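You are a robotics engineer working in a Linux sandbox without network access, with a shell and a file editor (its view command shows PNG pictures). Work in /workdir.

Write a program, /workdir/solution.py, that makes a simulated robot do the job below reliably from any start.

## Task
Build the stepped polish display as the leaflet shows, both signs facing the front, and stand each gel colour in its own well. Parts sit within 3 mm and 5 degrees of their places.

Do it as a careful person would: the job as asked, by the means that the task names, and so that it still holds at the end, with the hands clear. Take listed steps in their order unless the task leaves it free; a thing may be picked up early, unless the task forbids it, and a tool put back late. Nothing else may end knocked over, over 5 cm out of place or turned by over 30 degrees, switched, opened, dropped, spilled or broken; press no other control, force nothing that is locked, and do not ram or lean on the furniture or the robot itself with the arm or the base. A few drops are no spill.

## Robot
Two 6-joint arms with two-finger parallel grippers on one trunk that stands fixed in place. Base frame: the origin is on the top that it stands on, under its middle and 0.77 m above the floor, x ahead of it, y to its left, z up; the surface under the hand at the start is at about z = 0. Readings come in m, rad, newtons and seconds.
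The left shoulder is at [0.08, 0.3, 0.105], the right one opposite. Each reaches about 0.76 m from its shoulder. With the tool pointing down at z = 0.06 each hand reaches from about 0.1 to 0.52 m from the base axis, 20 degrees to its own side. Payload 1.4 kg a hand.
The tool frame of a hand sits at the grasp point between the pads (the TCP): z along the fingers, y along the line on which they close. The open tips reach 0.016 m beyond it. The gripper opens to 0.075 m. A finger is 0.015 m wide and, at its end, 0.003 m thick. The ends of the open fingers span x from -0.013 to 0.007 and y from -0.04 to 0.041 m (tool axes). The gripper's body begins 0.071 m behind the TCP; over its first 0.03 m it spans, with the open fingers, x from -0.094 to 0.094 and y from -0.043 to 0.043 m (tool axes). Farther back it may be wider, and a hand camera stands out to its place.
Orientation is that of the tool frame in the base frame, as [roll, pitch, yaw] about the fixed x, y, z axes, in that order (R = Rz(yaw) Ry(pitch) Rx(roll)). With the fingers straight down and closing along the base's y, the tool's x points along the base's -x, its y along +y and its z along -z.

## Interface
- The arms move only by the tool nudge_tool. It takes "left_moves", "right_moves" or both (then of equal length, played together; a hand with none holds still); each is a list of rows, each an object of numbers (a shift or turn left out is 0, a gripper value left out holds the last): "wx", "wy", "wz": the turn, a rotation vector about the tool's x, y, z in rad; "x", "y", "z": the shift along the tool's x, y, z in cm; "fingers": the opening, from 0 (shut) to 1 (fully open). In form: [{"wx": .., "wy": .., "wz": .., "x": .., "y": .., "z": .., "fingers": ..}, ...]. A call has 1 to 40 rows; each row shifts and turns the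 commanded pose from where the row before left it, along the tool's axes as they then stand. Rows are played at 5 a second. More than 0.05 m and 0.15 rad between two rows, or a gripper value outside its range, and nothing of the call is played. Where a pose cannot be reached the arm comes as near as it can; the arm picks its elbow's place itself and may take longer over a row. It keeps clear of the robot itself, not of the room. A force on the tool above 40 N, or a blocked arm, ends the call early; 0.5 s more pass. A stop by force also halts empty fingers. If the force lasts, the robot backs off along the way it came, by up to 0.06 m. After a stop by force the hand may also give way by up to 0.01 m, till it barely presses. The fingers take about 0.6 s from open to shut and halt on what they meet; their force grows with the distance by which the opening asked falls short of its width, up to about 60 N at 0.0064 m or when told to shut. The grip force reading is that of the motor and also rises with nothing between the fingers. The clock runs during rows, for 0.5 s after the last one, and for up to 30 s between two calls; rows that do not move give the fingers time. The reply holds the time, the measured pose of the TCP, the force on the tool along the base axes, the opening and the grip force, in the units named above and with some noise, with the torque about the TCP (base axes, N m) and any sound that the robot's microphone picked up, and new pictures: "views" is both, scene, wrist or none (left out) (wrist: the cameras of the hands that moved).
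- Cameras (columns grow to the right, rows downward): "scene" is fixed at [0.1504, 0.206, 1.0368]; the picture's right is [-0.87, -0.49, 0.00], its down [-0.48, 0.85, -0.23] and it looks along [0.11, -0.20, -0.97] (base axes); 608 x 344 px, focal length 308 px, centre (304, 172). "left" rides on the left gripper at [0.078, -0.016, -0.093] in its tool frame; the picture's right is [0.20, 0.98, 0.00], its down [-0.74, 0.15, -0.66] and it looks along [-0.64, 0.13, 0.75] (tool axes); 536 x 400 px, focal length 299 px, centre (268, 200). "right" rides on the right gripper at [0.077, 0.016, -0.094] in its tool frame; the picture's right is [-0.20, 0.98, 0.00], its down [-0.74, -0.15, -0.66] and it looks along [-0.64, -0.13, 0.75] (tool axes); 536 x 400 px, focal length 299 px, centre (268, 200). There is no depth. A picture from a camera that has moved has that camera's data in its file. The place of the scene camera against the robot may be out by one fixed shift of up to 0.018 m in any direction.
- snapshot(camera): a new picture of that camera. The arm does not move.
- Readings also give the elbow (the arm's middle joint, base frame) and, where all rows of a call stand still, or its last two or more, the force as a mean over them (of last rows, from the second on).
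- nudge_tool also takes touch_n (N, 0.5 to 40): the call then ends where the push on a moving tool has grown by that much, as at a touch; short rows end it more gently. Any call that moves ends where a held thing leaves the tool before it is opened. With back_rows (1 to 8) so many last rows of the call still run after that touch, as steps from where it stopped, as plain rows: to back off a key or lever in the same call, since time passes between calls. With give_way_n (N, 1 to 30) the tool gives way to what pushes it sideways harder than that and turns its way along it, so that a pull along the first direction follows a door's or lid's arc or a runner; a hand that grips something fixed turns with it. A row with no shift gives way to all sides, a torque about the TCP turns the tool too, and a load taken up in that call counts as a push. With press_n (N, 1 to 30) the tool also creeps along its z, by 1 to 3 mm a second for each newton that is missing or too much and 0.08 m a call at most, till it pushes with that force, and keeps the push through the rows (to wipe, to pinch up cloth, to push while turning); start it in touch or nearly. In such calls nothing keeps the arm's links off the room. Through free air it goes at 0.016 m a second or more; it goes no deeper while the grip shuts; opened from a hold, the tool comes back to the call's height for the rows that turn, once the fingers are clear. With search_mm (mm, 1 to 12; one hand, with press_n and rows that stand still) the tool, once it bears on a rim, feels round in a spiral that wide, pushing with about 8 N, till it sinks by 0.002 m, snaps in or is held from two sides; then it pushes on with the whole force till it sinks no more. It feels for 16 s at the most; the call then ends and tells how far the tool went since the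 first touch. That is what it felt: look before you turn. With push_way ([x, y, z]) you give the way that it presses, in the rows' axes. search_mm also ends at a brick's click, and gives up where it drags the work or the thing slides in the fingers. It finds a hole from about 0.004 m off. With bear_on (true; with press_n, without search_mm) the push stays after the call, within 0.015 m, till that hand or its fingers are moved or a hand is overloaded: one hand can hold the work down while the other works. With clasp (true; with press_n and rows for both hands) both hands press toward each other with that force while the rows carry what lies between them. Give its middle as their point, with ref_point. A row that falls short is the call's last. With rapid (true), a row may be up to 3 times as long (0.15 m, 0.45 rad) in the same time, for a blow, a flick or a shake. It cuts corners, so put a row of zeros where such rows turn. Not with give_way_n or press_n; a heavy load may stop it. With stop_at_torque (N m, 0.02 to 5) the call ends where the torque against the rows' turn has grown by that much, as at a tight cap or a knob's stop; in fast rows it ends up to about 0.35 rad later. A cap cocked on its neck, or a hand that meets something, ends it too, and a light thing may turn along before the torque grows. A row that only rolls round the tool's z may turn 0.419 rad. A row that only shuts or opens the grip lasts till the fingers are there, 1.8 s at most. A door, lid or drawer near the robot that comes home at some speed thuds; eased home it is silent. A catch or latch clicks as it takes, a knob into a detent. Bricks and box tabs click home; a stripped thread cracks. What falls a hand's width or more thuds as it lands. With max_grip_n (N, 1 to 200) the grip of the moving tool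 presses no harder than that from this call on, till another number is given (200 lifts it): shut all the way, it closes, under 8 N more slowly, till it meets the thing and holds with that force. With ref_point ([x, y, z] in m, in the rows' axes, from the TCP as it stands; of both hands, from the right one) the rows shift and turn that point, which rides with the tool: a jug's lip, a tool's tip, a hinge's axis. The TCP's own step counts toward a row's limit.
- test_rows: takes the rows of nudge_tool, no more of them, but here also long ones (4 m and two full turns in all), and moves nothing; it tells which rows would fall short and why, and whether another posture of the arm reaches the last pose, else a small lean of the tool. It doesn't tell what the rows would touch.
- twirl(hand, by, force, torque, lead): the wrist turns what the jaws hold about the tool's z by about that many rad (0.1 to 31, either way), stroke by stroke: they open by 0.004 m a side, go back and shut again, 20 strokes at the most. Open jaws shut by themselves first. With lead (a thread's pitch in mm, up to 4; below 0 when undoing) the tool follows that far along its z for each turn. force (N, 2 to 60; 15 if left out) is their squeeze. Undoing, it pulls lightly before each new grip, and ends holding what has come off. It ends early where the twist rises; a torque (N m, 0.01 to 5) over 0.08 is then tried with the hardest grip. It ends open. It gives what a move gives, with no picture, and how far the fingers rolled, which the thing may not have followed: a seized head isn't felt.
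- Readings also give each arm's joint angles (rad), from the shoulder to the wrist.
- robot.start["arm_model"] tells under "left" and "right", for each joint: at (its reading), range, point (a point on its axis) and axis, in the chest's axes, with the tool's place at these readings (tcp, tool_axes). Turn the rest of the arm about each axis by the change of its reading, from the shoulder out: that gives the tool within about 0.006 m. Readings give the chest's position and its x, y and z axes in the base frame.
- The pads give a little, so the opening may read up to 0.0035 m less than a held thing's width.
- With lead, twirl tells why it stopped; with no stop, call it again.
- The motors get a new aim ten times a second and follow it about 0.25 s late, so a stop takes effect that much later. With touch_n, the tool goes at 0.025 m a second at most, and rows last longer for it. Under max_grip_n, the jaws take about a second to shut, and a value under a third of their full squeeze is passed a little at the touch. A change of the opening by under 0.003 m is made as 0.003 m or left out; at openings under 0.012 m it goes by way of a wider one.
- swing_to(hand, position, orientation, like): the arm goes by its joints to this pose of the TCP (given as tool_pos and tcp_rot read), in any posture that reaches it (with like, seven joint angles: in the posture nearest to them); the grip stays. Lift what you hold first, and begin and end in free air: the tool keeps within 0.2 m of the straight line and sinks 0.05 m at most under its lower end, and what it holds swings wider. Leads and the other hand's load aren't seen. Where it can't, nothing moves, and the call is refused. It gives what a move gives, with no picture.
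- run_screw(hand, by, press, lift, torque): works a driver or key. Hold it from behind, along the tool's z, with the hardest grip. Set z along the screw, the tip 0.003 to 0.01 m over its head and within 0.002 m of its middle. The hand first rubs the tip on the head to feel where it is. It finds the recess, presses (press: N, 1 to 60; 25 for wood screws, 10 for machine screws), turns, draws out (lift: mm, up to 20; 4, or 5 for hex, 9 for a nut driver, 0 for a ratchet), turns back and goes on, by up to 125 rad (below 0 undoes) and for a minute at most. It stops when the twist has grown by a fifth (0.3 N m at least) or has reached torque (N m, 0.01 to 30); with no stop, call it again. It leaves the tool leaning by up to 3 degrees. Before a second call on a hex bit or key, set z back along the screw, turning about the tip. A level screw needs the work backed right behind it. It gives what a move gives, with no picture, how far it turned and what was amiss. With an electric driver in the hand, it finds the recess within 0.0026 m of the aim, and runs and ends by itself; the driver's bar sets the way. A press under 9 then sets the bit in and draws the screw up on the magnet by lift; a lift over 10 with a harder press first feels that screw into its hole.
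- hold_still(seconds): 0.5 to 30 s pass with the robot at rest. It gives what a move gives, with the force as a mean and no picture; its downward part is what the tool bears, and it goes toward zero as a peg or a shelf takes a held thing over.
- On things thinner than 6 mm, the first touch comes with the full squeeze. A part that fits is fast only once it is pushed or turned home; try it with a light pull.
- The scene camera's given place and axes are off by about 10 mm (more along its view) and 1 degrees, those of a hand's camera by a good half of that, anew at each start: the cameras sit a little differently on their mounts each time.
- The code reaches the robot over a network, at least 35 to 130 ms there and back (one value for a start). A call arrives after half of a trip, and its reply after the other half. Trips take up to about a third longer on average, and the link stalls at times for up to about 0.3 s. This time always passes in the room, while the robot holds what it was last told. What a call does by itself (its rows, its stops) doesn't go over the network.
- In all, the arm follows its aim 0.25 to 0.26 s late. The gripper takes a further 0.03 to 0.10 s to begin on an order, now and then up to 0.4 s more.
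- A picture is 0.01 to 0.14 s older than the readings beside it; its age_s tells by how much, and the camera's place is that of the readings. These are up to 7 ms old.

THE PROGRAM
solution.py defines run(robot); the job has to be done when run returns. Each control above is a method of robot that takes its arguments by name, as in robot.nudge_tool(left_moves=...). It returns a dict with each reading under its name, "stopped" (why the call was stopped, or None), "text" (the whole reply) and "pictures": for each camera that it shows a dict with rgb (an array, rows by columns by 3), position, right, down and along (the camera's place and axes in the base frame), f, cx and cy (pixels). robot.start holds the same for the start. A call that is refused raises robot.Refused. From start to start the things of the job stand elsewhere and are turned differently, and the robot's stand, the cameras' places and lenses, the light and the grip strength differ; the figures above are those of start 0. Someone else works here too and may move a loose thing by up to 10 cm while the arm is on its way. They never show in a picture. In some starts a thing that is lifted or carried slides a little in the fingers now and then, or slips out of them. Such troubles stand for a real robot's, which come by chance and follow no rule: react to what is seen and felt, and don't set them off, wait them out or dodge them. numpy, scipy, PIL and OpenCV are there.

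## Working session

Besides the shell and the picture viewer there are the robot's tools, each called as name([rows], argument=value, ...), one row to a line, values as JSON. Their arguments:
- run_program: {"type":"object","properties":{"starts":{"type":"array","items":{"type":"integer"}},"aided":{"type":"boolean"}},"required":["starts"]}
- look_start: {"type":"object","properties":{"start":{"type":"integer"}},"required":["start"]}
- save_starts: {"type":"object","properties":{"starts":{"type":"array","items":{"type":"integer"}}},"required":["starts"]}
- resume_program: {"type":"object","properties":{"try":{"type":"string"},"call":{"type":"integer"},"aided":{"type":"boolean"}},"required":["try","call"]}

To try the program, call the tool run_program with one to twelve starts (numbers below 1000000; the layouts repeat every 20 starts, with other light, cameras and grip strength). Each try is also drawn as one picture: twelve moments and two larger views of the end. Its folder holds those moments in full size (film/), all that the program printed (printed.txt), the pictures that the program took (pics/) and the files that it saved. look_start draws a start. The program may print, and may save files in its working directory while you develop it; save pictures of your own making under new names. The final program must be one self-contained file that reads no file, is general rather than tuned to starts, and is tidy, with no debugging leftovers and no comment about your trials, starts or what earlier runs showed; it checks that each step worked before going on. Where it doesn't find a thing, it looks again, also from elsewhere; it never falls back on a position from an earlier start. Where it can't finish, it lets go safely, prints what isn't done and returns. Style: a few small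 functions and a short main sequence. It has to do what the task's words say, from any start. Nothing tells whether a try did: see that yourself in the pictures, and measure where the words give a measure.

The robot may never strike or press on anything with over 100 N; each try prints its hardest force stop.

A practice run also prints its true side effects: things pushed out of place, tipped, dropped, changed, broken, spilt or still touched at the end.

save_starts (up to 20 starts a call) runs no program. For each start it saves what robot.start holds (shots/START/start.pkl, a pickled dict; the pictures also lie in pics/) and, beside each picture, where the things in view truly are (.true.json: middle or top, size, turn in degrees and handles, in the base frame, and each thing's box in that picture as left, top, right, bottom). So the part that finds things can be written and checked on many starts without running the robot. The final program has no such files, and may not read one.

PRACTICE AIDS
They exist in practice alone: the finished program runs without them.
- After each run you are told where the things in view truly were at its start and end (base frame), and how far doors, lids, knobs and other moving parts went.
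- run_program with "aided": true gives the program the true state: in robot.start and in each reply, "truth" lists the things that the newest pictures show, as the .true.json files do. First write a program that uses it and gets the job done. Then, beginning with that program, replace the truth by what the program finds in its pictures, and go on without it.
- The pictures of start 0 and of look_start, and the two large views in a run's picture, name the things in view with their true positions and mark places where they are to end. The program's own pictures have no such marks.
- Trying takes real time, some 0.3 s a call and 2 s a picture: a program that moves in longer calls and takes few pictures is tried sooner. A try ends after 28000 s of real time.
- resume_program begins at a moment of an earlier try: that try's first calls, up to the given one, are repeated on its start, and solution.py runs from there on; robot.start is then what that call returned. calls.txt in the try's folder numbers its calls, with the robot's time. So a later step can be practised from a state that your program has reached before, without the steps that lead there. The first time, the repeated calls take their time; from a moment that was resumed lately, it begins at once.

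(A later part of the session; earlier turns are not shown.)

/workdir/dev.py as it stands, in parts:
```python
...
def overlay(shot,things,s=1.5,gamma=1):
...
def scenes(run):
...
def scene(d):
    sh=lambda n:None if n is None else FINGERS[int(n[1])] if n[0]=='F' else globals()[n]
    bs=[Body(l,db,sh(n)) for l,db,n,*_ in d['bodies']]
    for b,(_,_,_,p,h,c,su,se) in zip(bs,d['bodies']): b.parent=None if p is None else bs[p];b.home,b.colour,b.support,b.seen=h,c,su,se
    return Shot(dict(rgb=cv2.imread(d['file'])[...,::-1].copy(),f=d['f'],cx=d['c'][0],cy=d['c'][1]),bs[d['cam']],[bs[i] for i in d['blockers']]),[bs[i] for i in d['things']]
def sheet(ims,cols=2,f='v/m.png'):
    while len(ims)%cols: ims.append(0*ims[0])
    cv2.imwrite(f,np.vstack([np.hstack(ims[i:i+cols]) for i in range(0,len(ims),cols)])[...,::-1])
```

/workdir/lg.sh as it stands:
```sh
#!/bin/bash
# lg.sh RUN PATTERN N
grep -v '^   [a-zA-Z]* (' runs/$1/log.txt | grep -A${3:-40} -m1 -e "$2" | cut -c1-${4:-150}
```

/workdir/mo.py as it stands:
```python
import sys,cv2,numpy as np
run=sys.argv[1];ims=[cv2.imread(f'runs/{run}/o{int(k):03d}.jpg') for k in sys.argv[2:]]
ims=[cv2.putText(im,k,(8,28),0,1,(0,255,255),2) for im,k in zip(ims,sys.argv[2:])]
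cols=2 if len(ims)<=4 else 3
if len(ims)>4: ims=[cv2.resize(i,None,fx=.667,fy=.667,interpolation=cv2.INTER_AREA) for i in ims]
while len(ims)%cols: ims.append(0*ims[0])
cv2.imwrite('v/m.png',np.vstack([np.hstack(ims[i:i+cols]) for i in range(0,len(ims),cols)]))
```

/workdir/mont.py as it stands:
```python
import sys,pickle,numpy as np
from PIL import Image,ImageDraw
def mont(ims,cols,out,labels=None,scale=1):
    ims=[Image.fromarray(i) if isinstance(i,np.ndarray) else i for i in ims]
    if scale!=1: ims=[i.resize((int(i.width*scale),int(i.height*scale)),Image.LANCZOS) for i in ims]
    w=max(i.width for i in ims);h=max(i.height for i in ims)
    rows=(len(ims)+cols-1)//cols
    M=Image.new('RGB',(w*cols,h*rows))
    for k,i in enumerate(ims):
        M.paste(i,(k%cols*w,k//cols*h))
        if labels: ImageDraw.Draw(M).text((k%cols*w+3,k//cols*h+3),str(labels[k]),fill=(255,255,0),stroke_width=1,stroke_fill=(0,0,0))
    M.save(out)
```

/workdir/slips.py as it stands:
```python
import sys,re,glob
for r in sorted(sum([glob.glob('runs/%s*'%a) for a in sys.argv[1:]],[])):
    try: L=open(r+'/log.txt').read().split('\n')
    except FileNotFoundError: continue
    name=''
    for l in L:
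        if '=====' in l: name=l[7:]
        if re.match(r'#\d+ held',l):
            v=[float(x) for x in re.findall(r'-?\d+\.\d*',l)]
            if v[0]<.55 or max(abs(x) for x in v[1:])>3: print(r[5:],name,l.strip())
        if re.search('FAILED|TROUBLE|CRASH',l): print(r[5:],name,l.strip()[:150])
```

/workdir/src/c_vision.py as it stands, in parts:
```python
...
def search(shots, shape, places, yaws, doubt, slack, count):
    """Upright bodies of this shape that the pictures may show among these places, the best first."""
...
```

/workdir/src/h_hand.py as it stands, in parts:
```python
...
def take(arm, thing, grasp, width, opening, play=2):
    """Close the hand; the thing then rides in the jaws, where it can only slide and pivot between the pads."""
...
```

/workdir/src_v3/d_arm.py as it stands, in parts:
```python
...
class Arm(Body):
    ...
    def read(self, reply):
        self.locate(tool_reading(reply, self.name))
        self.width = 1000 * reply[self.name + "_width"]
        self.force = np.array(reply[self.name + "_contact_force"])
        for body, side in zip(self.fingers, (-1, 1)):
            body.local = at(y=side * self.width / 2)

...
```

```bash
cd /workdir && cp -r src src_v4 && python3 slips.py 034 | cut -c1-170 | head -90; cat h3.py t3.py
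```

```text
034_start0  TROUBLE left stopped in row 2 (left hand): the held thing left the tool; the commanded pose is now the measured one (361.9 26.7 93.2 y116.6 t162.9) (3
034_start0  FAILED turn_base the left arm did not get there: stopped in row 2 (left hand): the held thing left the tool; the commanded pose is now the measured on
034_start0 header sign FAILED complete it did not go in
034_start0 price sign #85 held 0.94 50 [ 0.23 -0.03  1.96 -0.01  3.84 -0.03]
034_start0 grey #105 held 0.77 150 [-4.27  0.17 -1.86  0.2  -3.14  0.01]
034_start0 black #131 held 0.83 160 [-0.02  0.05 -0.2   0.02  4.78 -0.  ]
034_start0 teal #150 held 0.79 172 [ 4.12 -0.12  2.07  0.04  2.73 -0.  ]
034_start1 header sign FAILED complete no grasp fits
034_start1 header sign FAILED complete no grasp fits
034_start1 header sign FAILED complete no grasp fits
034_start1 header sign FAILED complete no grasp fits
034_start1 header sign FAILED complete no grasp fits
034_start5 header sign #55 held 0.84 142 [-1.56  0.15  3.97  0.18 -0.07  0.06]
034_start5 header sign #57 held 0.92 145 [-1.5   0.04 -3.73 -0.07  1.04  0.17]
034_start5 price sign #66 held 0.75 56 [-0.61 -0.   -6.84  0.   -7.56  0.04]
034_start5 price sign #68 held 0.96 53 [ 2.13 -0.    7.53  0.    4.79  0.03]
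034_start5 price sign #71 held 0.86 51 [-0.02  0.01  2.05 -0.04  3.62 -0.02]
034_start5 grey FAILED complete it is not where it was
034_start5 grey #93 held 0.68 154 [-2.55  0.08 -0.89 -0.06 -3.36 -0.  ]
034_start5 orange #173 held 0.71 187 [ 4.29 -0.2   1.97 -0.12  3.07  0.01]
034_start5 yellow FAILED complete the red does not sit in its place
034_start5 red #193 held 0.75 190 [ 6.32  0.17  3.98  0.11  6.24 -0.01]
034_start5 red #197 held 0.78 174 [-3.42 -0.08 -2.09  0.05 -3.82  0.  ]
034_start5 red FAILED complete the red does not sit in its place
034_start5 red FAILED complete the red does not sit in its place
034_start5 red FAILED complete the red does not sit in its place
034_start5 red FAILED complete the red does not sit in its place
034_start6 left side panel FAILED complete the left side panel does not sit in its place
034_start6 header sign #81 held 0.88 129 [-0.   -0.01  4.77 -0.11 -0.57 -0.07]
034_start6 header sign #83 held 0.92 130 [-1.5   0.14 -3.5   0.16  1.02  0.18]
034_start6 header sign FAILED complete it did not go in
034_start6 header sign FAILED complete it did not go in
034_start6 header sign FAILED complete it did not go in
034_start6 price sign FAILED complete the fingers missed it
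034_start6 white #158 held 0.61 174 [ 3.87 -0.2   3.63 -0.3   5.85  0.02]
034_start6 white FAILED complete its place is out of reach
034_start6 white FAILED complete its place is out of reach
034_start6 white FAILED complete its place is out of reach
034_start6 white FAILED complete its place is out of reach
034_start6 white FAILED complete its place is out of reach
034_start7 back shelf FAILED complete no free way for the left hand
034_start7 back shelf FAILED complete its place is out of reach
034_start7 back shelf FAILED complete its place is out of reach
034_start7 back shelf FAILED complete its place is out of reach
034_start7 back shelf FAILED complete its place is out of reach
034_start8  FAILED turn_base the fingers missed it
034_start8  FAILED turn_base the fingers missed it
034_start8  FAILED turn_base the fingers missed it
034_start8  FAILED turn_base the fingers missed it
034_start8  FAILED turn_base the fingers missed it
from dev import *
import re,collections
R_=collections.defaultdict(list)
for run in ('034_start0','034_start5','034_start6','034_start1','034_start7'):
    S=scenes(run);L=open(f'runs/{run}/log.txt').read().split('\n');taken=None;fresh=False
    for l in L:
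        if l.startswith(' take'): fresh=True
        m=re.match(r'#(\d+) held',l)
        if not m: continue
        shot,(part,)=scene(S[int(m[1])]);jaws=part.parent
        if fresh:
            v=np.array([float(x) for x in re.findall(r'-?\d+\.\d*',l)][1:])*spread(1,1);taken=jaws.local@inv(moved(np.eye(4),v));fresh=False
        jaws.local=taken;fit([shot],[part]);s0=part.support;good=jaws.local;o0=offset(taken,good)/spread(1,1)
        shifts=grid(span(4*jaws.doubt[0],1.5) if jaws.doubt[0]>1 else [0],[0],np.arange(-27,6,1.5));alt=0
        for a in span(16,4):
            jaws.local=taken@pose([0,0,0],rot([0,a*DEG,0]));snap([shot],jaws,[part],shifts,2);fit([shot],[part],(6,4,3,2,2))
            o=offset(good,jaws.local)/spread(1,1)
            if norm(o)>2.5: alt=max(alt,part.support)
        bad=[]
        for d in (4,8,18):
            jaws.local=good@up(d);fit([shot],[part]);bad.append(part.support if norm(offset(good,jaws.local)/spread(1,1))>2 else np.nan)
        R_[NAME(part) if not part.colour else 'BOTTLE'].append([s0,alt-s0,*(s0-np.array(bad)),*o0[[0,2,4]]])
        if s0<.7 or alt>s0+.03: print(run,m[1],NAME(part),np.array(R_[NAME(part) if not part.colour else 'BOTTLE'][-1]))
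for k,v in R_.items():
    print(k,len(v));print(np.nanpercentile(v,[0,10,50,90,100],axis=0))
exec(open('dev.py').read())
arms,log,base=load_cal(20,102)
for st in range(20):
    T=truth(st);K={'side panel':PANELS,'bottle shelf':SHELVES,'header sign':HEADERS,'price sign':PRICES}
    things=[(n,Body(U,shape=(K[n].shape if n in K else BOTTLE))) for n,U in T if n in K or 'gel' in n]
    o=[]
    for n,b in things:
        if n not in K: continue
        k=K[n];obs=[t for m,t in things if t is not b and not (n=='header sign' and m=='side panel') and not(n=='price sign' and m=='bottle shelf')]
        arm=arms[0] if b.pose[1,3]>0 else arms[1]
        c=min(w[0] for g,_ in k.grasps for w in approaches(arm,k,b.pose,g,50,obs))
        o.append('%s(%d,%d,%d) %.1f'%(n.split()[-1][:2] if n!='header sign' else 'he',*b.pose[:2,3],heading(b.pose),c))
    print(st,*o)
```

```bash
cd /workdir && ./lg.sh 034_start0 '===== header' 60 170
```

```text
 ===== header sign
 chose right -3.0 (317.8 -474.8 103.9 y89.2 t155.0)
#54 read (317.1 -512.7 3.8 y179.4 t0.3) 0.91 266 4.7
 chose right -4.66 (317.2 -513.0 49.8 y179.2 t145.0)
#55 reach (317.1 -510.4 3.7 y179.3 t1.3) 0.95 103
#56 reach (317.1 -511.2 3.7 y179.5 t1.3) 0.94 124
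 take 3.1 [-0.77  0.14 -0.34  0.05 -0.07  0.25]
#57 held 0.91 136 [ 0.    0.1  -0.42  0.09  0.03  0.03]
 chose right -2.43 (333.2 -4.7 188.2 y-90.3 t145.0)
#58 held 0.94 135 [-0.    0.03 -0.19 -0.02 -0.1   0.02]
#59 align [ 2.67  1.65 48.36 -0.58 -0.45 -0.42] [0.4, 0.97, 0.0, 0.0, 1.0, 1.0, 0.95]
#60 held 0.96 135 [-0.    0.03  0.03 -0.02  0.14  0.04]
#61 align [ 6.47 -0.17 38.71 -0.37 -2.04 -0.31] [0.75, 0.93, 0.0, 0.65, 0.95, 1.0, 0.96]
     peck [ 5.8  -0.43 -4.2 ] [ 5.5  -0.01] [-0.1  0.2 -0.8]
     peck [ 6.15 -1.26 -3.8 ] [ 5.8  -0.43] [-1.3  0.1  0.6]
     peck [-5.01  0.88  8.7 ] [ 0.69 -0.84] [-0.4 -0.4  2.2]
#62 held 0.95 134 [-0.    0.03 -0.03 -0.02  0.03  0.01]
#63 align [-1.5  -3.55 51.81  0.26  0.2  -0.14] [0.3, 0.98, 0.0, 0.0, 0.95, 1.0, 0.96]
#64 held 0.95 134 [-0.    0.03 -0.01 -0.01  0.04 -0.  ]
#65 align [ 4.35 -1.4  40.68 -0.2  -2.16 -0.26] [0.7, 0.94, 0.0, 0.65, 0.95, 1.0, 0.95]
     peck [ 5.17  0.47 -4.04] [ 5.5  -0.01] [0.  0.4 0.8]
     peck [ 5.66  1.24 -3.21] [5.17 0.47] [-0.1  0.2  0.5]
     peck [-0.12  1.25 -0.61] [0.19 1.18] [0.2 0.3 0.7]
     peck [ 0.18  1.72 -0.49] [1.29 1.17] [1.2 1.4 0.9]
     peck [-0.03  2.2  -0.69] [0.   1.18] [ 0.7 -0.2  0.3]
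     peck [-1.53  1.89 -0.6 ] [-1.39  1.18] [0.  0.9 0.6]
     peck [ 1.73  2.17 -0.55] [3.14 1.17] [ 1.   1.  -0.2]
     peck [-2.23  1.66 -0.59] [-2.64  1.18] [1.1 0.7 0.8]
     peck [-0.84  1.5  -0.44] [1.14 1.18] [1.8 1.4 1.6]
     peck [ 0.95  1.29 -0.87] [2.02 1.17] [0.4 0.1 0.6]
     peck [-3.44  1.   -0.89] [-3.8   1.18] [1.2 0.  0.2]
     peck [ 3.    2.14 -0.82] [4.35 1.17] [ 0.5  0.  -0.3]
     peck [-1.61  1.26 -0.59] [-1.82  1.18] [1.4 0.9 0.3]
     peck [-1.26  2.64 -0.38] [-1.3   1.18] [3.5 2.1 1.5]
     peck [ 3.33  2.35 -0.44] [4.68 1.17] [1.4 0.6 1.3]
     peck [-5.43  1.38 -0.7 ] [-5.09  1.19] [1.  0.7 0.3]
     peck [ 2.17  1.91 -1.45] [3.42 1.17] [0.2 0.  0.8]
     peck [1.52 2.6  4.74] [2.17 1.91] [1.5 1.2 4.8]
#66 held 0.94 133 [-1.5   0.04 -2.6  -0.02  2.17  0.01]
#67 held 0.95 131 [-0.    0.01  0.11 -0.04  0.23  0.03]
#68 align [-5.85  0.33 50.58  0.21  2.71  0.2 ] [0.2, 0.97, 0.0, 0.0, 0.85, 1.0, 0.95]
#69 held 0.94 130 [-0.    0.02 -0.06  0.01 -0.06 -0.01]
#70 align [ 5.18  0.83 40.15  0.03 -2.63 -0.44] [0.9, 0.98, 0.0, 0.85, 1.0, 1.0, 0.95]
     peck [ 4.68  0.27 -2.19] [ 5.5  -0.01] [ 0.6 -0.2  0.6]
     peck [ 4.09 -0.09 -3.3 ] [4.68 0.27] [0.7 0.6 0. ]
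     peck [-6.73  0.76  8.31] [-1.4  -0.33] [-0.1 -0.6  2.3]
 FAILED complete it did not go in
#71 locate (255.1 -5.2 0.0 y-90.5 t0.0) 0.96 288 0.98
#72 found 
 ===== header sign
 chose right -2.13 (331.7 -7.1 191.3 y-90.5 t147.1)
#73 held 0.95 131 [ 0.    0.02  0.1  -0.02  0.2  -0.  ]
#74 align [ 2.26  1.56 47.81 -0.72  0.08 -0.87] [0.55, 0.97, 0.0, 0.2, 1.0, 1.0, 0.95]
#75 held 0.94 131 [ 0.    0.02 -0.06  0.01 -0.13 -0.02]
#76 align [ 5.54 -0.89 40.11 -0.37 -2.56 -0.38] [0.9, 0.98, 0.0, 0.85, 0.96, 1.0, 0.93]
     peck [ 5.46  0.73 -3.61] [ 5.5  -0.01] [-0.4  0.   0.9]
     peck [ 5.66  0.61 -4.24] [5.46 0.73] [1.  0.4 0.4]
     peck [-0.21  1.34 -0.65] [0.18 0.45] [-0.2 -0.1 -0.4]
     peck [-0.12  1.81 -0.63] [0.95 0.45] [1.5 0.2 1. ]
     peck [-0.34  1.25 -0.42] [0.05 0.45] [1.1 0.7 2.2]
     peck [-1.15  1.34 -0.71] [-0.93  0.45] [0.2 1.7 0.4]
```

```bash
cd /workdir && ./lg.sh 034_start0 '#76 align' 60 170; python3 mo.py 034_start0 61 65 76 78
```

```text
#76 align [ 5.54 -0.89 40.11 -0.37 -2.56 -0.38] [0.9, 0.98, 0.0, 0.85, 0.96, 1.0, 0.93]
     peck [ 5.46  0.73 -3.61] [ 5.5  -0.01] [-0.4  0.   0.9]
     peck [ 5.66  0.61 -4.24] [5.46 0.73] [1.  0.4 0.4]
     peck [-0.21  1.34 -0.65] [0.18 0.45] [-0.2 -0.1 -0.4]
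     peck [-0.12  1.81 -0.63] [0.95 0.45] [1.5 0.2 1. ]
     peck [-0.34  1.25 -0.42] [0.05 0.45] [1.1 0.7 2.2]
     peck [-1.15  1.34 -0.71] [-0.93  0.45] [0.2 1.7 0.4]
     peck [ 0.23  2.13 -0.78] [2.24 0.45] [0.3 1.  1.8]
     peck [-0.66  1.25 -0.52] [-1.81  0.45] [ 1.6 -0.2  0.6]
     peck [ 0.62  1.72 -0.68] [0.84 0.45] [ 0.3 -0.6 -0.1]
     peck [ 1.22  1.45 -0.79] [1.46 0.45] [1.1 0.4 0.8]
     peck [-1.2   0.87  0.36] [-2.61  0.45] [0.  0.3 0.8]
     peck [ 1.97  1.67 -0.59] [3.09 0.45] [2.1 1.8 1.4]
     peck [ 0.4   0.92 -1.05] [-1.23  0.45] [-1.  -1.6 -0.9]
     peck [-0.18  1.03 -0.84] [-0.86  0.45] [0.  0.6 0.1]
     peck [ 1.29  1.87 -0.8 ] [3.32 0.45] [0.8 0.2 0.3]
     peck [-2.94  0.95 -0.64] [-3.52  0.45] [0.9 0.  0.2]
     peck [ 0.84  2.27 -0.51] [2.44 0.45] [2.4 1.1 0.5]
     peck [ 0.94  1.48 -0.71] [0.7  0.45] [-0.2 -0.3 -0.8]
     peck [-1.18  1.09 -0.55] [-3.03  0.45] [0.9 1.  1.8]
     peck [ 4.38  1.85 -0.61] [4.5  0.45] [0.9 0.9 0.9]
     peck [-2.26  0.83 -0.88] [-2.98  0.45] [-0.4  0.1 -0.5]
     peck [-0.88  2.07 -0.62] [0.39 0.45] [0.4 2.1 0.5]
#77 held 0.96 131 [-0.    0.02  0.02 -0.    0.16  0.01]
#78 align [-2.43 -0.37 52.33  0.09 -0.21  0.05] [0.45, 0.97, 0.0, 0.0, 1.0, 1.0, 0.96]
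#79 held 0.93 131 [ 0.    0.02 -0.03 -0.01 -0.03  0.  ]
#80 align [ 3.87 -0.54 41.9  -0.3  -2.08  0.14] [0.85, 0.94, 0.0, 0.8, 1.0, 1.0, 0.93]
     peck [ 6.01  0.84 -2.96] [5.5 0. ] [ 0.9  0.  -0.8]
     peck [ 6.65  0.61 -3.03] [6.01 0.84] [0.2 0.6 0.6]
     peck [ 2.72  1.17 -3.89] [1.18 2.16] [ 1.3  0.7 -0.5]
     peck [ 3.55  1.8  -3.99] [2.72 1.17] [0.7 0.5 0.3]
   push [ 3.27  2.56 -1.42] [ 3.27  2.02 -0.74] [0.1 1.3 0.2]
   eased 6.1
#81 free
   sits header sign 0.93 139 0.45 [ 0.    0.23 -0.01  0.11  0.01 -0.12] -0.17 
 ===== price sign
 chose left -3.0 (401.9 290.9 103.9 y-176.4 t155.0)
#82 read (437.6 292.0 3.8 y-86.5 t2.8) 0.99 119 5.73
 chose left -4.27 (439.3 292.1 39.8 y93.5 t177.2)
#83 reach (434.5 290.1 4.0 y-86.1 t2.9) 0.82 60
#84 reach (434.6 290.1 4.0 y-86.0 t2.9) 0.89 70
 take 3.1 [-0.04  0.63 -2.69 -0.23 -0.1   0.02]
#85 held 0.94 50 [ 0.23 -0.03  1.96 -0.01  3.84 -0.03]
 chose left -1.83 (167.2 -4.9 42.7 y89.5 t176.3)
#86 held 1.0 50 [ 0.42  0.01  0.54  0.08 -0.7  -0.03]
#87 align [ 0.85  1.7  32.23  0.06  0.83  0.13] [0.98, 0.0, 0.85, 0.98, 0.96, 0.89, 0.0, 0.98]
#88 held 0.98 52 [ 0.11 -0.01  0.1  -0.02 -0.11 -0.01]
#89 align [-3.92  0.38 20.72 -0.26  4.39  0.05] [1.0, 0.0, 0.15, 1.0, 0.97, 0.82, 0.0, 0.98]
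     peck [-4.62 -0.03 -3.23] [-4. -0.] [-0.1  1.2  0.2]
     peck [ 1.22 -0.27 -0.97] [ 2.88 -0.02] [ 0.7 -0.9  2.8]
     peck [ 1.49 -0.41 -3.65] [2.88 0.26] [-0.7 -0.1  0.6]
   push [2.13 0.13 2.77] [2.13 0.21 3.23] [-0.6 -2.4  4.5]
   push [2.13 0.03 2.57] [2.13 0.11 3.03] [-0.4 -0.9  4.1]
   push [ 2.34 -0.1   2.62] [ 2.34 -0.02  2.6 ] [-0.6 -0.4  4.8]
   push [ 2.62 -0.32  2.42] [ 2.62 -0.25  2.24] [-0.3 -0.4  6. ]
   eased 4.3
#90 free
   sits price sign 0.76 70 0.31 [ 0.13  0.03  0.04 -0.18  0.1   0.13] -0.09 
 chose left -2.83 (235.9 -4.7 205.0 y179.7 t145.0)
#91 view [0.0, 0.99, 0.98, 0.0, 0.99, 1.0, 0.82, 0.0]
   sits header sign 0.82 309 0.63 [ 0.32  0.29  0.19  0.9   0.   -0.  ] 1.65 
```

View /workdir/v/m.png

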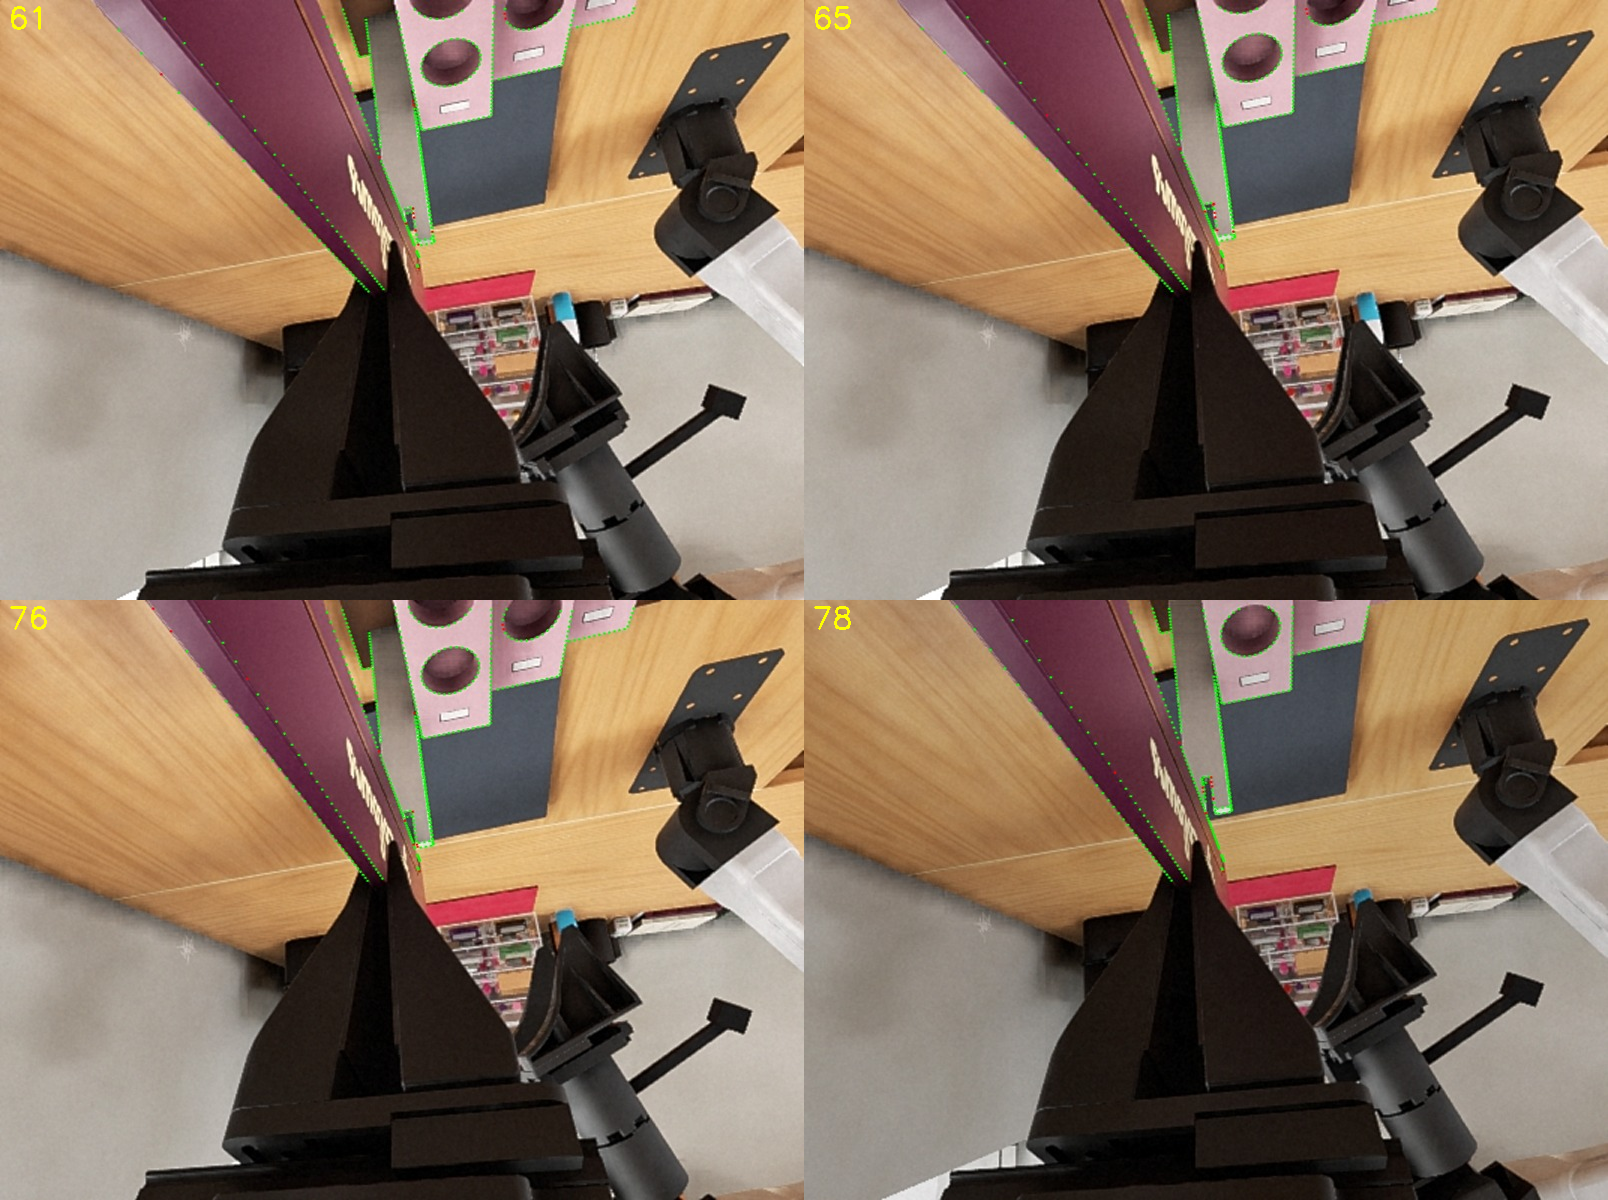

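```bash
cd /workdir && cat > st.py <<'E'
import sys,re,glob,collections
what=sys.argv[1]
for r in sorted(sum([glob.glob('runs/%s*'%a) for a in sys.argv[2:]],[])):
    try: L=open(r+'/log.txt').read().split('\n')
    except FileNotFoundError: continue
    name='';n=0;push='';al=0;take=''
    for l in L:
        if '=====' in l: name=l[7:];n=0;al=0
        if not re.search(what,name): continue
        if 'peck' in l: n+=1
        if ' align' in l: al+=.5
        if l.startswith(' take'): take=l[6:]
        if 'push' in l: push=l.strip()
        if ' free' in l and '#' in l: print(r[5:],name,'tries',al,'pecks',n,push[:46],'| take',take[:48])
        if 'FAILED' in l: print(r[5:],name,'tries',al,'pecks',n,l[:60])
E
python3 st.py header 02 03; python3 st.py price 02 03
```

```text
026_start10 header sign tries 2.0 pecks 4 push [-0.35  0.75  0.47] [-0.35  1.04  0.84] [ | take 3.1 [-0.43  0.29 -0.76  0.03 -0.25 -0.08]
031_start2 header sign tries 2.0 pecks 24 push [-0.87  3.08  0.78] [-0.88  2.32 -0.21] [ | take 3.1 [-0.26  0.02  0.62 -0.02 -0.07 -0.04]
031_start3 header sign tries 2.0 pecks 27 push [2.86 1.14 0.53] [2.86 1.01 0.34] [0.  0. | take 3.1 [-1.51 -0.32 -1.25  0.16 -0.49  0.27]
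031_start4 header sign tries 1.0 pecks 25 push [0.65 3.88 0.36] [ 0.65  4.91 -0.75] [0.1 | take 3.1 [-0.31 -0.28 -0.69  0.04 -0.09 -0.29]
034_start0 header sign tries 3.0 pecks 24  FAILED complete it did not go in
034_start0 header sign tries 2.0 pecks 26 push [ 3.27  2.56 -1.42] [ 3.27  2.02 -0.74] [ | take 3.1 [-0.77  0.14 -0.34  0.05 -0.07  0.25]
034_start1 header sign tries 0 pecks 0  FAILED complete no grasp fits
034_start1 header sign tries 0 pecks 0  FAILED complete no grasp fits
034_start1 header sign tries 0 pecks 0  FAILED complete no grasp fits
034_start1 header sign tries 0 pecks 0  FAILED complete no grasp fits
034_start1 header sign tries 0 pecks 0  FAILED complete no grasp fits
034_start5 header sign tries 1.0 pecks 17 push [-5.63  1.19  1.39] [-5.63  1.84  0.57] [ | take 3.0 [-1.28 -0.08 -1.53 -0.05 -0.21 -0.1 ]
034_start6 header sign tries 3.0 pecks 49  FAILED complete it did not go in
034_start6 header sign tries 3.0 pecks 67  FAILED complete it did not go in
034_start6 header sign tries 3.0 pecks 68  FAILED complete it did not go in
034_start6 header sign tries 3.0 pecks 61 push [-5.08  0.32  1.67] [-5.08  0.45 -0.05] [ | take 3.1 [ 0.16  0.43  0.42  0.13  0.12 -0.02]
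026_start10 price sign tries 1.0 pecks 3 push [ 0.34 -0.11 -0.15] [ 0.34 -0.02  0.27] [ | take 3.1 [-0.37  0.5  -1.34  0.2   0.05 -0.08]
029_start3 price sign tries 3.0 pecks 52  FAILED build it did not go in
029_start3 price sign tries 3.0 pecks 63  FAILED build it did not go in
029_start3 price sign tries 3.0 pecks 65  FAILED build it did not go in
029_start3 price sign tries 3.0 pecks 64  FAILED build it did not go in
029_start5 price sign tries 0 pecks 0  FAILED build it is not where it was
031_start2 price sign tries 1.0 pecks 2 push [1.56 0.86 0.19] [1.56 0.4  0.39] [ 0.2 - | take 3.1 [-0.13  0.33  0.86 -0.1   0.22 -0.02]
031_start3 price sign tries 1.0 pecks 5 push [ 1.03 -1.05 -0.77] [ 1.03 -0.64 -0.97] [ | take 3.1 [-0.57 -0.3  -0.85 -0.05  0.17  0.13]
031_start4 price sign tries 1.0 pecks 2 push [1.44 1.12 0.73] [1.44 1.36 0.79] [ 0.4 - | take 3.1 [-0.25  1.02  0.56 -0.05  0.04 -0.1 ]
034_start0 price sign tries 1.0 pecks 3 push [ 2.62 -0.32  2.42] [ 2.62 -0.25  2.24] [ | take 3.1 [-0.04  0.63 -2.69 -0.23 -0.1   0.02]
034_start5 price sign tries 1.0 pecks 2 push [1.54 1.66 3.13] [1.54 1.96 2.79] [ 0.3 - | take 3.0 [-1.31  1.05 -0.45 -0.32  0.04 -0.1 ]
034_start6 price sign tries 0 pecks 0  FAILED complete the fingers missed it
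034_start6 price sign tries 1.0 pecks 3 push [ 1.54  1.2  -0.2 ] [1.54 1.15 0.11] [ 0. | take 3.1 [ 0.45  2.03 -0.36 -0.63  0.18 -0.04]
```

```bash
cd /workdir && OMP_NUM_THREADS=1 python3 h3.py 2>&1 | cut -c1-130 | awk 'NR<=70'; ./lg.sh 034_start5 '===== header' 14 150
```

```text
034_start0 66 HEADER [ 0.45  0.51  0.1  -0.09  0.13 -0.    0.18 -0.31]
034_start0 67 HEADER [ 0.52  0.45  0.15 -0.02  0.22 -0.    0.23 -0.27]
034_start0 69 HEADER [ 0.35  0.62 -0.05 -0.22  0.04 -0.    0.26 -0.44]
034_start0 73 HEADER [ 0.43  0.54  0.07 -0.07  0.07 -0.    0.7  -0.09]
034_start0 75 HEADER [ 0.42  0.53  0.02 -0.07  0.05 -0.    0.18 -0.43]
034_start0 77 HEADER [ 0.46  0.48  0.13 -0.03  0.17 -0.    0.55 -0.15]
034_start0 79 HEADER [ 0.47  0.47  0.06 -0.06  0.15  0.    0.06 -0.45]
034_start0 85 PRICE [0.9  0.04 0.   0.11 0.42 0.42 0.36 0.54]
034_start0 117 brown [ 0.6  -0.08  0.17  0.16  0.3   1.45  0.64 -0.01]
034_start0 118 brown [ 0.7  -0.2   0.31  0.32  0.27  1.61  0.61 -0.14]
034_start0 120 brown [ 0.66 -0.14  0.23  0.29  0.31  1.68  0.61  0.39]
034_start5 55 HEADER [ 0.65  0.21  0.08 -0.09  0.19  0.   -1.18 -0.16]
034_start5 56 HEADER [ 0.67  0.18 -0.09 -0.08  0.21 -0.05 -1.14 -0.23]
034_start5 66 PRICE [ 0.71  0.05   nan  0.    0.21 -0.88 -1.45 -0.07]
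034_start5 68 PRICE [ 0.88  0.06   nan  0.    0.43  0.14  1.39 -0.24]
034_start5 69 PRICE [ 0.9   0.06   nan  0.1   0.38  0.12  1.36 -0.28]
034_start6 81 HEADER [ 0.58  0.31 -0.31  0.07  0.26 -0.    0.9   1.  ]
034_start6 82 HEADER [ 0.56  0.29 -0.34  0.07  0.24 -0.    0.68  0.85]
034_start6 98 HEADER [ 0.7  -0.35  0.27  0.31  0.26  0.   -1.45 -0.16]
034_start6 100 HEADER [ 0.7  -0.38  0.2   0.25  0.28 -0.   -1.46 -0.24]
034_start6 112 HEADER [ 0.7  -0.31  0.21  0.34  0.27 -0.   -1.36  0.23]
034_start6 116 HEADER [ 0.69 -0.35  0.3   0.3   0.23  0.   -1.56  0.34]
034_start6 118 HEADER [ 0.7  -0.32  0.29  0.21  0.23  0.   -1.51  0.36]
034_start6 122 HEADER [ 0.7  -0.31  0.25  0.32  0.25 -0.   -1.6   0.34]
034_start6 148 PRICE [ 0.67 -0.03   nan  0.32  0.38  0.42 -0.43 -0.96]
034_start6 158 white [ 0.47  0.1   0.14  0.17  0.27 -1.86  0.38 -0.03]
034_start6 159 white [ 0.44  0.13  0.18  0.18  0.2  -2.88 -0.3  -0.4 ]
PANEL 33
[[ 0.82 -0.56  0.11  0.33  0.58 -1.21 -0.51 -0.63]
 [ 0.84 -0.52  0.17  0.45  0.64 -1.1  -0.33 -0.49]
 [ 0.91 -0.33  0.24  0.53  0.71 -0.43  0.01 -0.19]
 [ 0.95 -0.14  0.34  0.58  0.76  0.1   1.06  0.09]
 [ 0.96 -0.07  0.38  0.65  0.79  0.69  1.09  0.35]]
SHELF 52
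[[ 0.88 -0.69  0.46  0.56  0.61 -1.52 -0.46 -0.11]
 [ 0.94 -0.63  0.49  0.6   0.63 -1.42 -0.33 -0.06]
 [ 0.96 -0.54  0.62  0.66  0.71  0.18 -0.04  0.09]
 [ 0.97 -0.41  0.68  0.75  0.81  1.83  0.46  0.48]
 [ 0.98 -0.31  0.7   0.83  0.87  2.04  0.61  0.87]]
HEADER 44
[[ 0.35 -0.66 -0.34 -0.22  0.04 -0.05 -1.6  -0.53]
 [ 0.47 -0.53  0.03 -0.07  0.16 -0.   -1.57 -0.44]
 [ 0.72 -0.35  0.25  0.33  0.28 -0.   -1.26  0.11]
 [ 0.93  0.47  0.43  0.6   0.45  0.    0.69  0.8 ]
 [ 0.96  0.62  0.51  0.72  0.53  0.01  1.23  1.01]]
PRICE 11
[[ 0.67 -0.33  0.    0.    0.21 -0.88 -1.45 -0.96]
 [ 0.71 -0.05  0.    0.    0.36 -0.84 -1.45 -0.3 ]
 [ 0.9   0.02  0.    0.11  0.43  0.42  0.96 -0.09]
 [ 0.98  0.06  0.    0.42  0.64  0.92  1.39  0.36]
 [ 1.    0.06  0.    0.52  0.85  0.99  1.44  0.54]]
BOTTLE 96
[[ 0.44 -0.47  0.14  0.16  0.19 -2.88 -0.91 -0.4 ]
 [ 0.73 -0.28  0.22  0.29  0.38 -0.31 -0.27  0.27]
 [ 0.86 -0.14  0.32  0.39  0.5   0.61  1.05  0.62]
 [ 0.94 -0.06  0.39  0.49  0.62  1.85  1.67  2.11]
 [ 0.98  0.13  0.5   0.55  0.74  4.43  2.31  5.85]]
 ===== header sign
 chose right -3.0 (309.1 -473.2 103.9 y89.1 t155.0)
#52 read (309.1 -511.3 3.9 y178.7 t0.0) 0.93 266 3.41
 chose right -4.94 (309.2 -511.3 49.9 y178.7 t145.0)
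#53 reach (309.1 -511.3 3.8 y178.8 t0.5) 0.98 127
#54 reach (309.1 -511.3 3.8 y178.8 t1.5) 0.95 153
 take 3.0 [-1.28 -0.08 -1.53 -0.05 -0.21 -0.1 ]
#55 held 0.84 142 [-1.56  0.15  3.97  0.18 -0.07  0.06]
#56 held 0.88 142 [ 0.04  0.07 -0.14 -0.02  0.07  0.08]
 chose right -2.81 (332.5 -9.3 185.2 y-89.8 t144.8)
#57 held 0.92 145 [-1.5   0.04 -3.73 -0.07  1.04  0.17]
#58 held 0.92 146 [ 0.    0.03  0.04 -0.04  0.19  0.06]
#59 align [ 1.85  1.58 40.09 -1.17  0.37 -0.01] [0.1, 0.99, 0.0, 0.55, 1.0, 1.0, 0.92]
#60 held 0.94 144 [ 1.45  0.01  0.03 -0.01  0.01 -0.01]
#61 align [ 9.01  1.07 40.49 -0.04 -2.21  0.11] [0.7, 0.86, 0.0, 0.85, 0.98, 1.0, 0.94]
```

```bash
cd /workdir && cat > h4.py <<'E'
from dev import *
ims=[]
for run,k in (('034_start5',55),('034_start5',57),('034_start6',81),('034_start6',83)):
    shot,(part,)=scene(scenes(run)[k])
    o=overlay(shot,[part],2.5,.6)[:650,200:1000]
    ims.append(np.ascontiguousarray(o))
sheet(ims)
E
python3 h4.py
```

```text
(no output)
```

View /workdir/v/m.png

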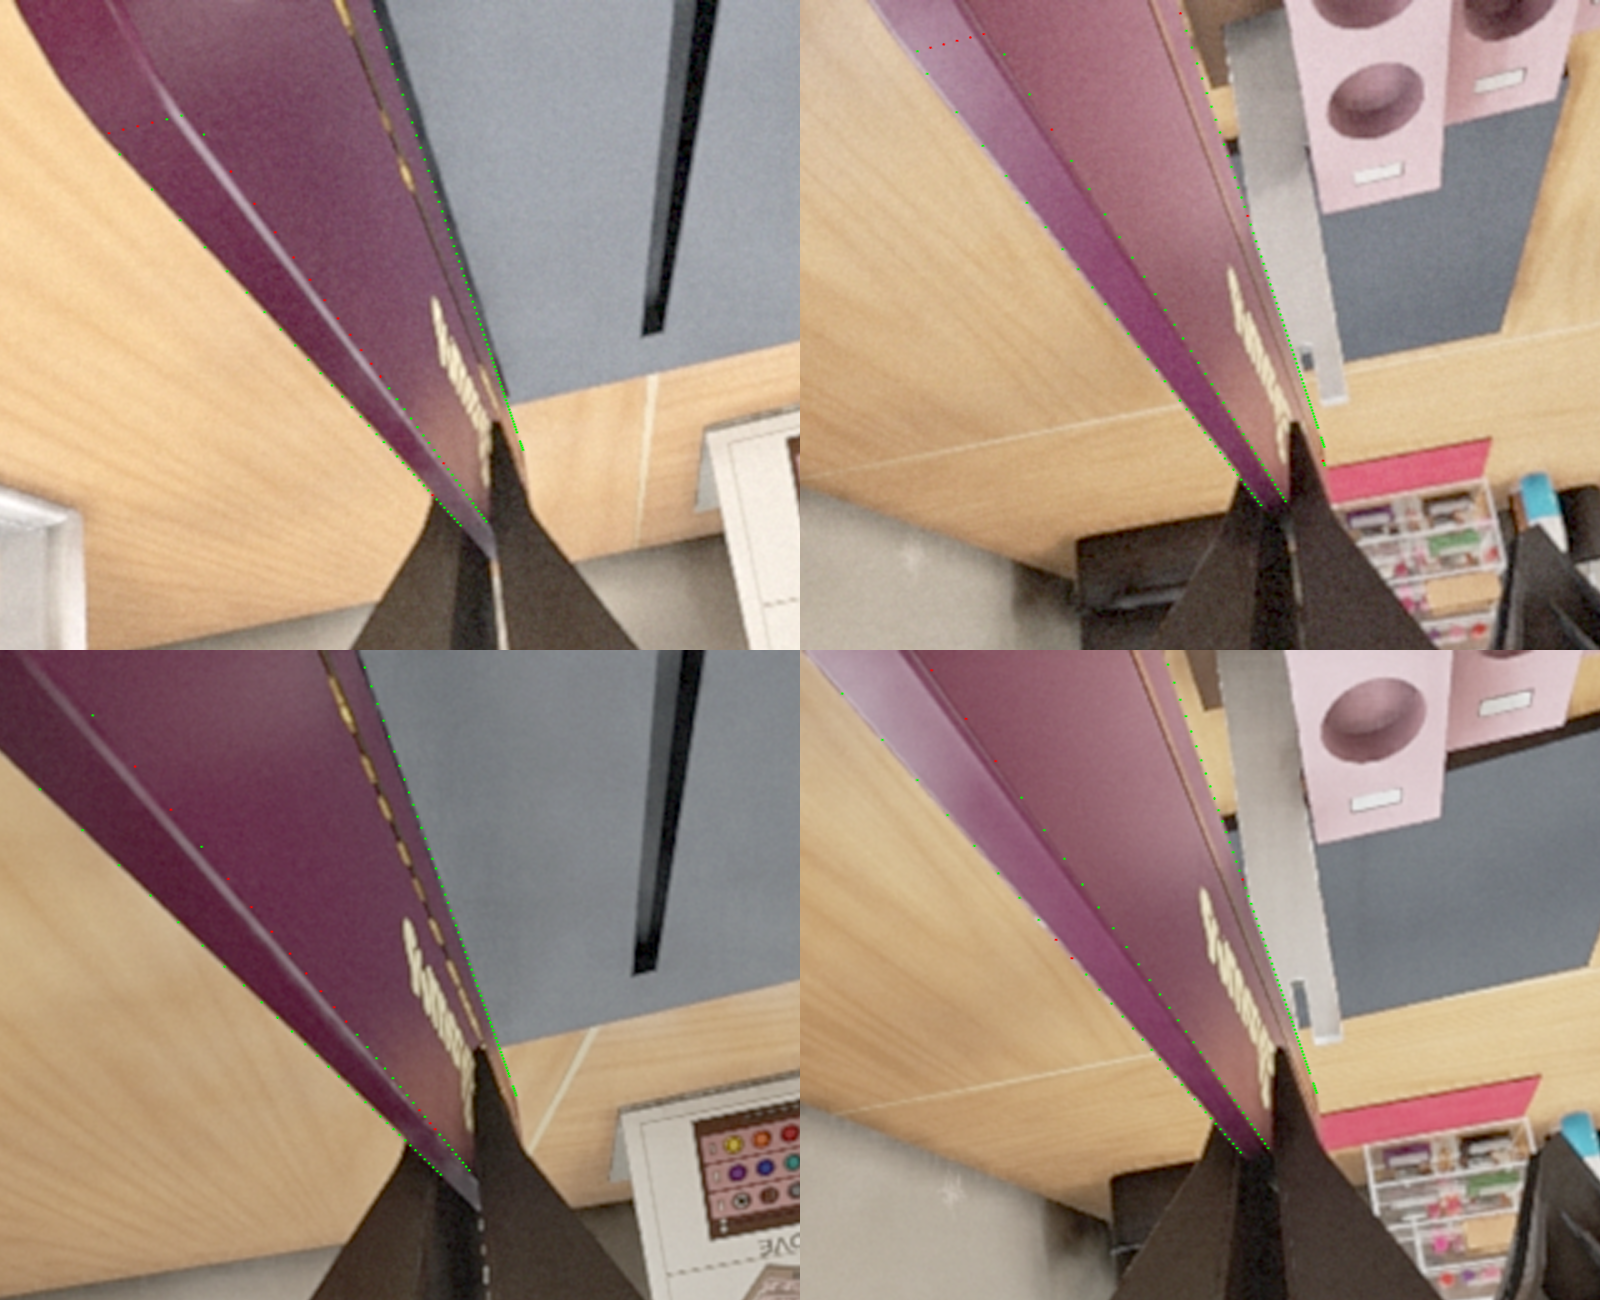

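```bash
cd /workdir && ./lg.sh 034_start8 'calibration' 30 150; OMP_NUM_THREADS=1 python3 t3.py | cut -c1-200
```

```text
 calibration [0.49 0.57 0.52 0.87 0.52 0.11 1.07 1.38 1.07 0.44]
#1 found 
#2 found 
 chose right -2.11 (210.0 -79.2 25.0 y180.0 t165.0)
#3 reach (299.4 71.7 0.0 y-1.4 t0.0) 0.95 181
#4 reach (299.2 67.2 0.0 y-1.2 t0.0) 0.96 167
 take 0.0 [-2.9  -0.14 -8.87  0.33 -0.47 -0.06]
 FAILED turn_base the fingers missed it
#5 locate (299.9 66.2 0.0 y-1.5 t0.0) 0.94 549 0.94
#6 found 
#7 found 
 chose right -2.11 (210.0 -79.2 25.0 y180.0 t165.0)
#8 reach (299.5 71.8 0.0 y-1.4 t0.0) 0.96 176
#9 reach (298.9 67.2 0.0 y-1.2 t0.0) 0.96 171
 take 0.0 [-3.55 -0.55 -8.83  0.38 -0.5  -0.33]
 FAILED turn_base the fingers missed it
#10 locate (299.4 66.4 0.0 y-1.5 t0.0) 0.94 552 0.94
#11 found 
#12 found 
 chose right -2.11 (210.0 -79.2 25.0 y180.0 t165.0)
#13 reach (298.9 71.9 0.0 y-1.4 t0.0) 0.94 181
#14 reach (298.6 67.3 0.0 y-1.2 t0.0) 0.97 170
 take 0.0 [-3.34 -0.88 -8.4   0.54 -0.45  0.27]
 FAILED turn_base the fingers missed it
#15 locate (299.6 66.5 0.0 y-1.5 t0.0) 1.0 557 1.0
#16 found 
#17 found 
 chose right -2.11 (210.0 -79.2 25.0 y180.0 t165.0)
#18 reach (299.5 71.7 0.0 y-1.4 t0.0) 0.92 179
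#19 reach (299.3 67.4 0.0 y-1.2 t0.0) 0.97 167
 take 0.0 [-3.24  0.32 -8.65  0.14 -0.96 -0.28]
0 he(321,-511,179) -2.9 si(436,292,-86) -2.5 sh(231,281,-85) -2.7 sh(304,283,-87) -2.7 sh(378,285,-85) -2.6 pa(330,-461,-91) -2.9 pa(330,-411,-91) -3.0
1 he(239,-575,-165) -2.6 si(380,257,-89) -2.5 sh(175,255,-88) -2.9 sh(248,253,-90) -2.8 sh(321,252,-88) -2.7 pa(233,-524,-75) -2.7 pa(220,-476,-75) -2.7
2 he(237,-473,179) -2.9 si(379,340,-94) -2.6 sh(175,358,-93) -2.9 sh(248,350,-95) -2.8 sh(320,341,-94) -2.7 pa(245,-423,-91) -2.9 pa(246,-373,-91) -2.4
3 he(308,-518,-173) -2.8 si(430,250,-89) -2.5 sh(225,250,-88) -2.8 sh(298,248,-90) -2.7 sh(371,246,-89) -2.7 pa(310,-468,-83) -2.9 pa(304,-418,-83) -2.9
4 he(335,-500,179) -2.9 si(430,291,-88) -2.5 sh(225,287,-87) -2.7 sh(298,286,-89) -2.6 sh(365,349,-89) -2.7 pa(344,-450,-91) -2.9 pa(345,-400,-91) -3.0
5 he(310,-511,179) -2.9 si(435,281,-90) -2.5 sh(222,320,97) -2.7 sh(303,281,-91) -2.6 sh(376,278,-90) -2.6 pa(319,-461,-91) -2.9 pa(321,-411,-91) -3.0
6 he(268,-481,-166) -2.8 si(381,356,-86) -2.5 sh(176,345,-85) -2.8 sh(249,347,-87) -2.7 sh(322,349,-86) -2.7 pa(264,-430,-76) -2.8 pa(252,-382,-76) -2.9
7 he(274,-510,180) -2.9 si(381,291,-88) -2.5 sh(176,285,-87) -2.8 sh(249,286,-89) -2.7 sh(322,286,-87) -2.7 pa(282,-460,-90) -2.9 pa(282,-410,-90) -2.9
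8 he(347,-464,-178) -2.9 si(434,339,-94) -2.6 sh(230,357,-93) -2.8 sh(302,349,-95) -2.7 sh(375,341,-94) -2.7 pa(353,-414,-88) -3.0 pa(351,-374,-88) -3.0
9 he(281,-471,-170) -2.8 si(439,325,-94) -2.5 sh(235,342,-93) -2.8 sh(317,309,89) -2.6 sh(380,326,-93) -2.6 pa(281,-420,-80) -2.9 pa(273,-371,-80) -2.9
10 he(282,-462,179) -2.9 si(381,318,-89) -2.5 sh(176,319,-88) -2.8 sh(249,317,-90) -2.7 sh(322,314,-89) -2.6 pa(291,-412,-91) -3.0 pa(292,-362,-91) -3.0
11 he(304,-500,180) -2.9 si(433,267,-91) -2.5 sh(228,274,-90) -2.7 sh(301,270,-92) -2.7 sh(374,265,-91) -2.6 pa(312,-450,-90) -2.9 pa(312,-400,-90) -3.0
12 he(300,-479,-177) -2.9 si(439,315,-87) -2.4 sh(234,307,-86) -2.7 sh(307,308,-88) -2.6 sh(380,309,-87) -2.6 pa(306,-429,-87) -2.9 pa(303,-379,-87) -3.0
13 he(257,-548,-179) -2.8 si(432,225,-93) -2.5 sh(227,237,-92) -2.8 sh(300,231,-94) -2.7 sh(373,224,-92) -2.7 pa(264,-498,-89) -2.8 pa(263,-448,-89) -2.9
14 he(273,-480,-178) -2.9 si(382,336,-91) -2.5 sh(177,343,-90) -2.8 sh(250,338,-92) -2.7 sh(323,334,-91) -2.7 pa(279,-430,-88) -2.9 pa(278,-380,-88) -3.0
15 he(319,-527,179) -2.9 si(430,301,-88) -2.5 sh(225,297,-87) -2.7 sh(298,296,-89) -2.6 sh(371,296,-87) -2.6 pa(328,-477,-91) -2.9 pa(329,-427,-91) -3.0
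16 he(264,-529,-171) -2.8 si(435,281,-90) -2.5 sh(230,284,-89) -2.7 sh(303,281,-91) -2.6 sh(376,278,-89) -2.6 pa(264,-478,-81) -2.8 pa(256,-429,-81) -2.9
17 he(323,-528,-173) -2.8 si(433,258,-92) -2.5 sh(229,268,-91) -2.7 sh(301,263,-93) -2.7 sh(374,257,-91) -2.6 pa(325,-477,-83) -2.9 pa(319,-427,-83) -2.9
18 he(266,-480,-173) -2.8 si(379,350,-85) -2.5 sh(174,335,-84) -2.8 sh(247,339,-86) -2.7 sh(320,342,-85) -2.6 pa(268,-430,-83) -2.9 pa(262,-380,-83) -2.9
19 he(282,-525,178) -2.9 si(435,281,-90) -2.5 sh(230,284,-89) -2.7 sh(303,281,-91) -2.6 sh(376,278,-89) -2.6 pa(292,-475,-92) -2.9 pa(294,-425,-92) -2.9
```

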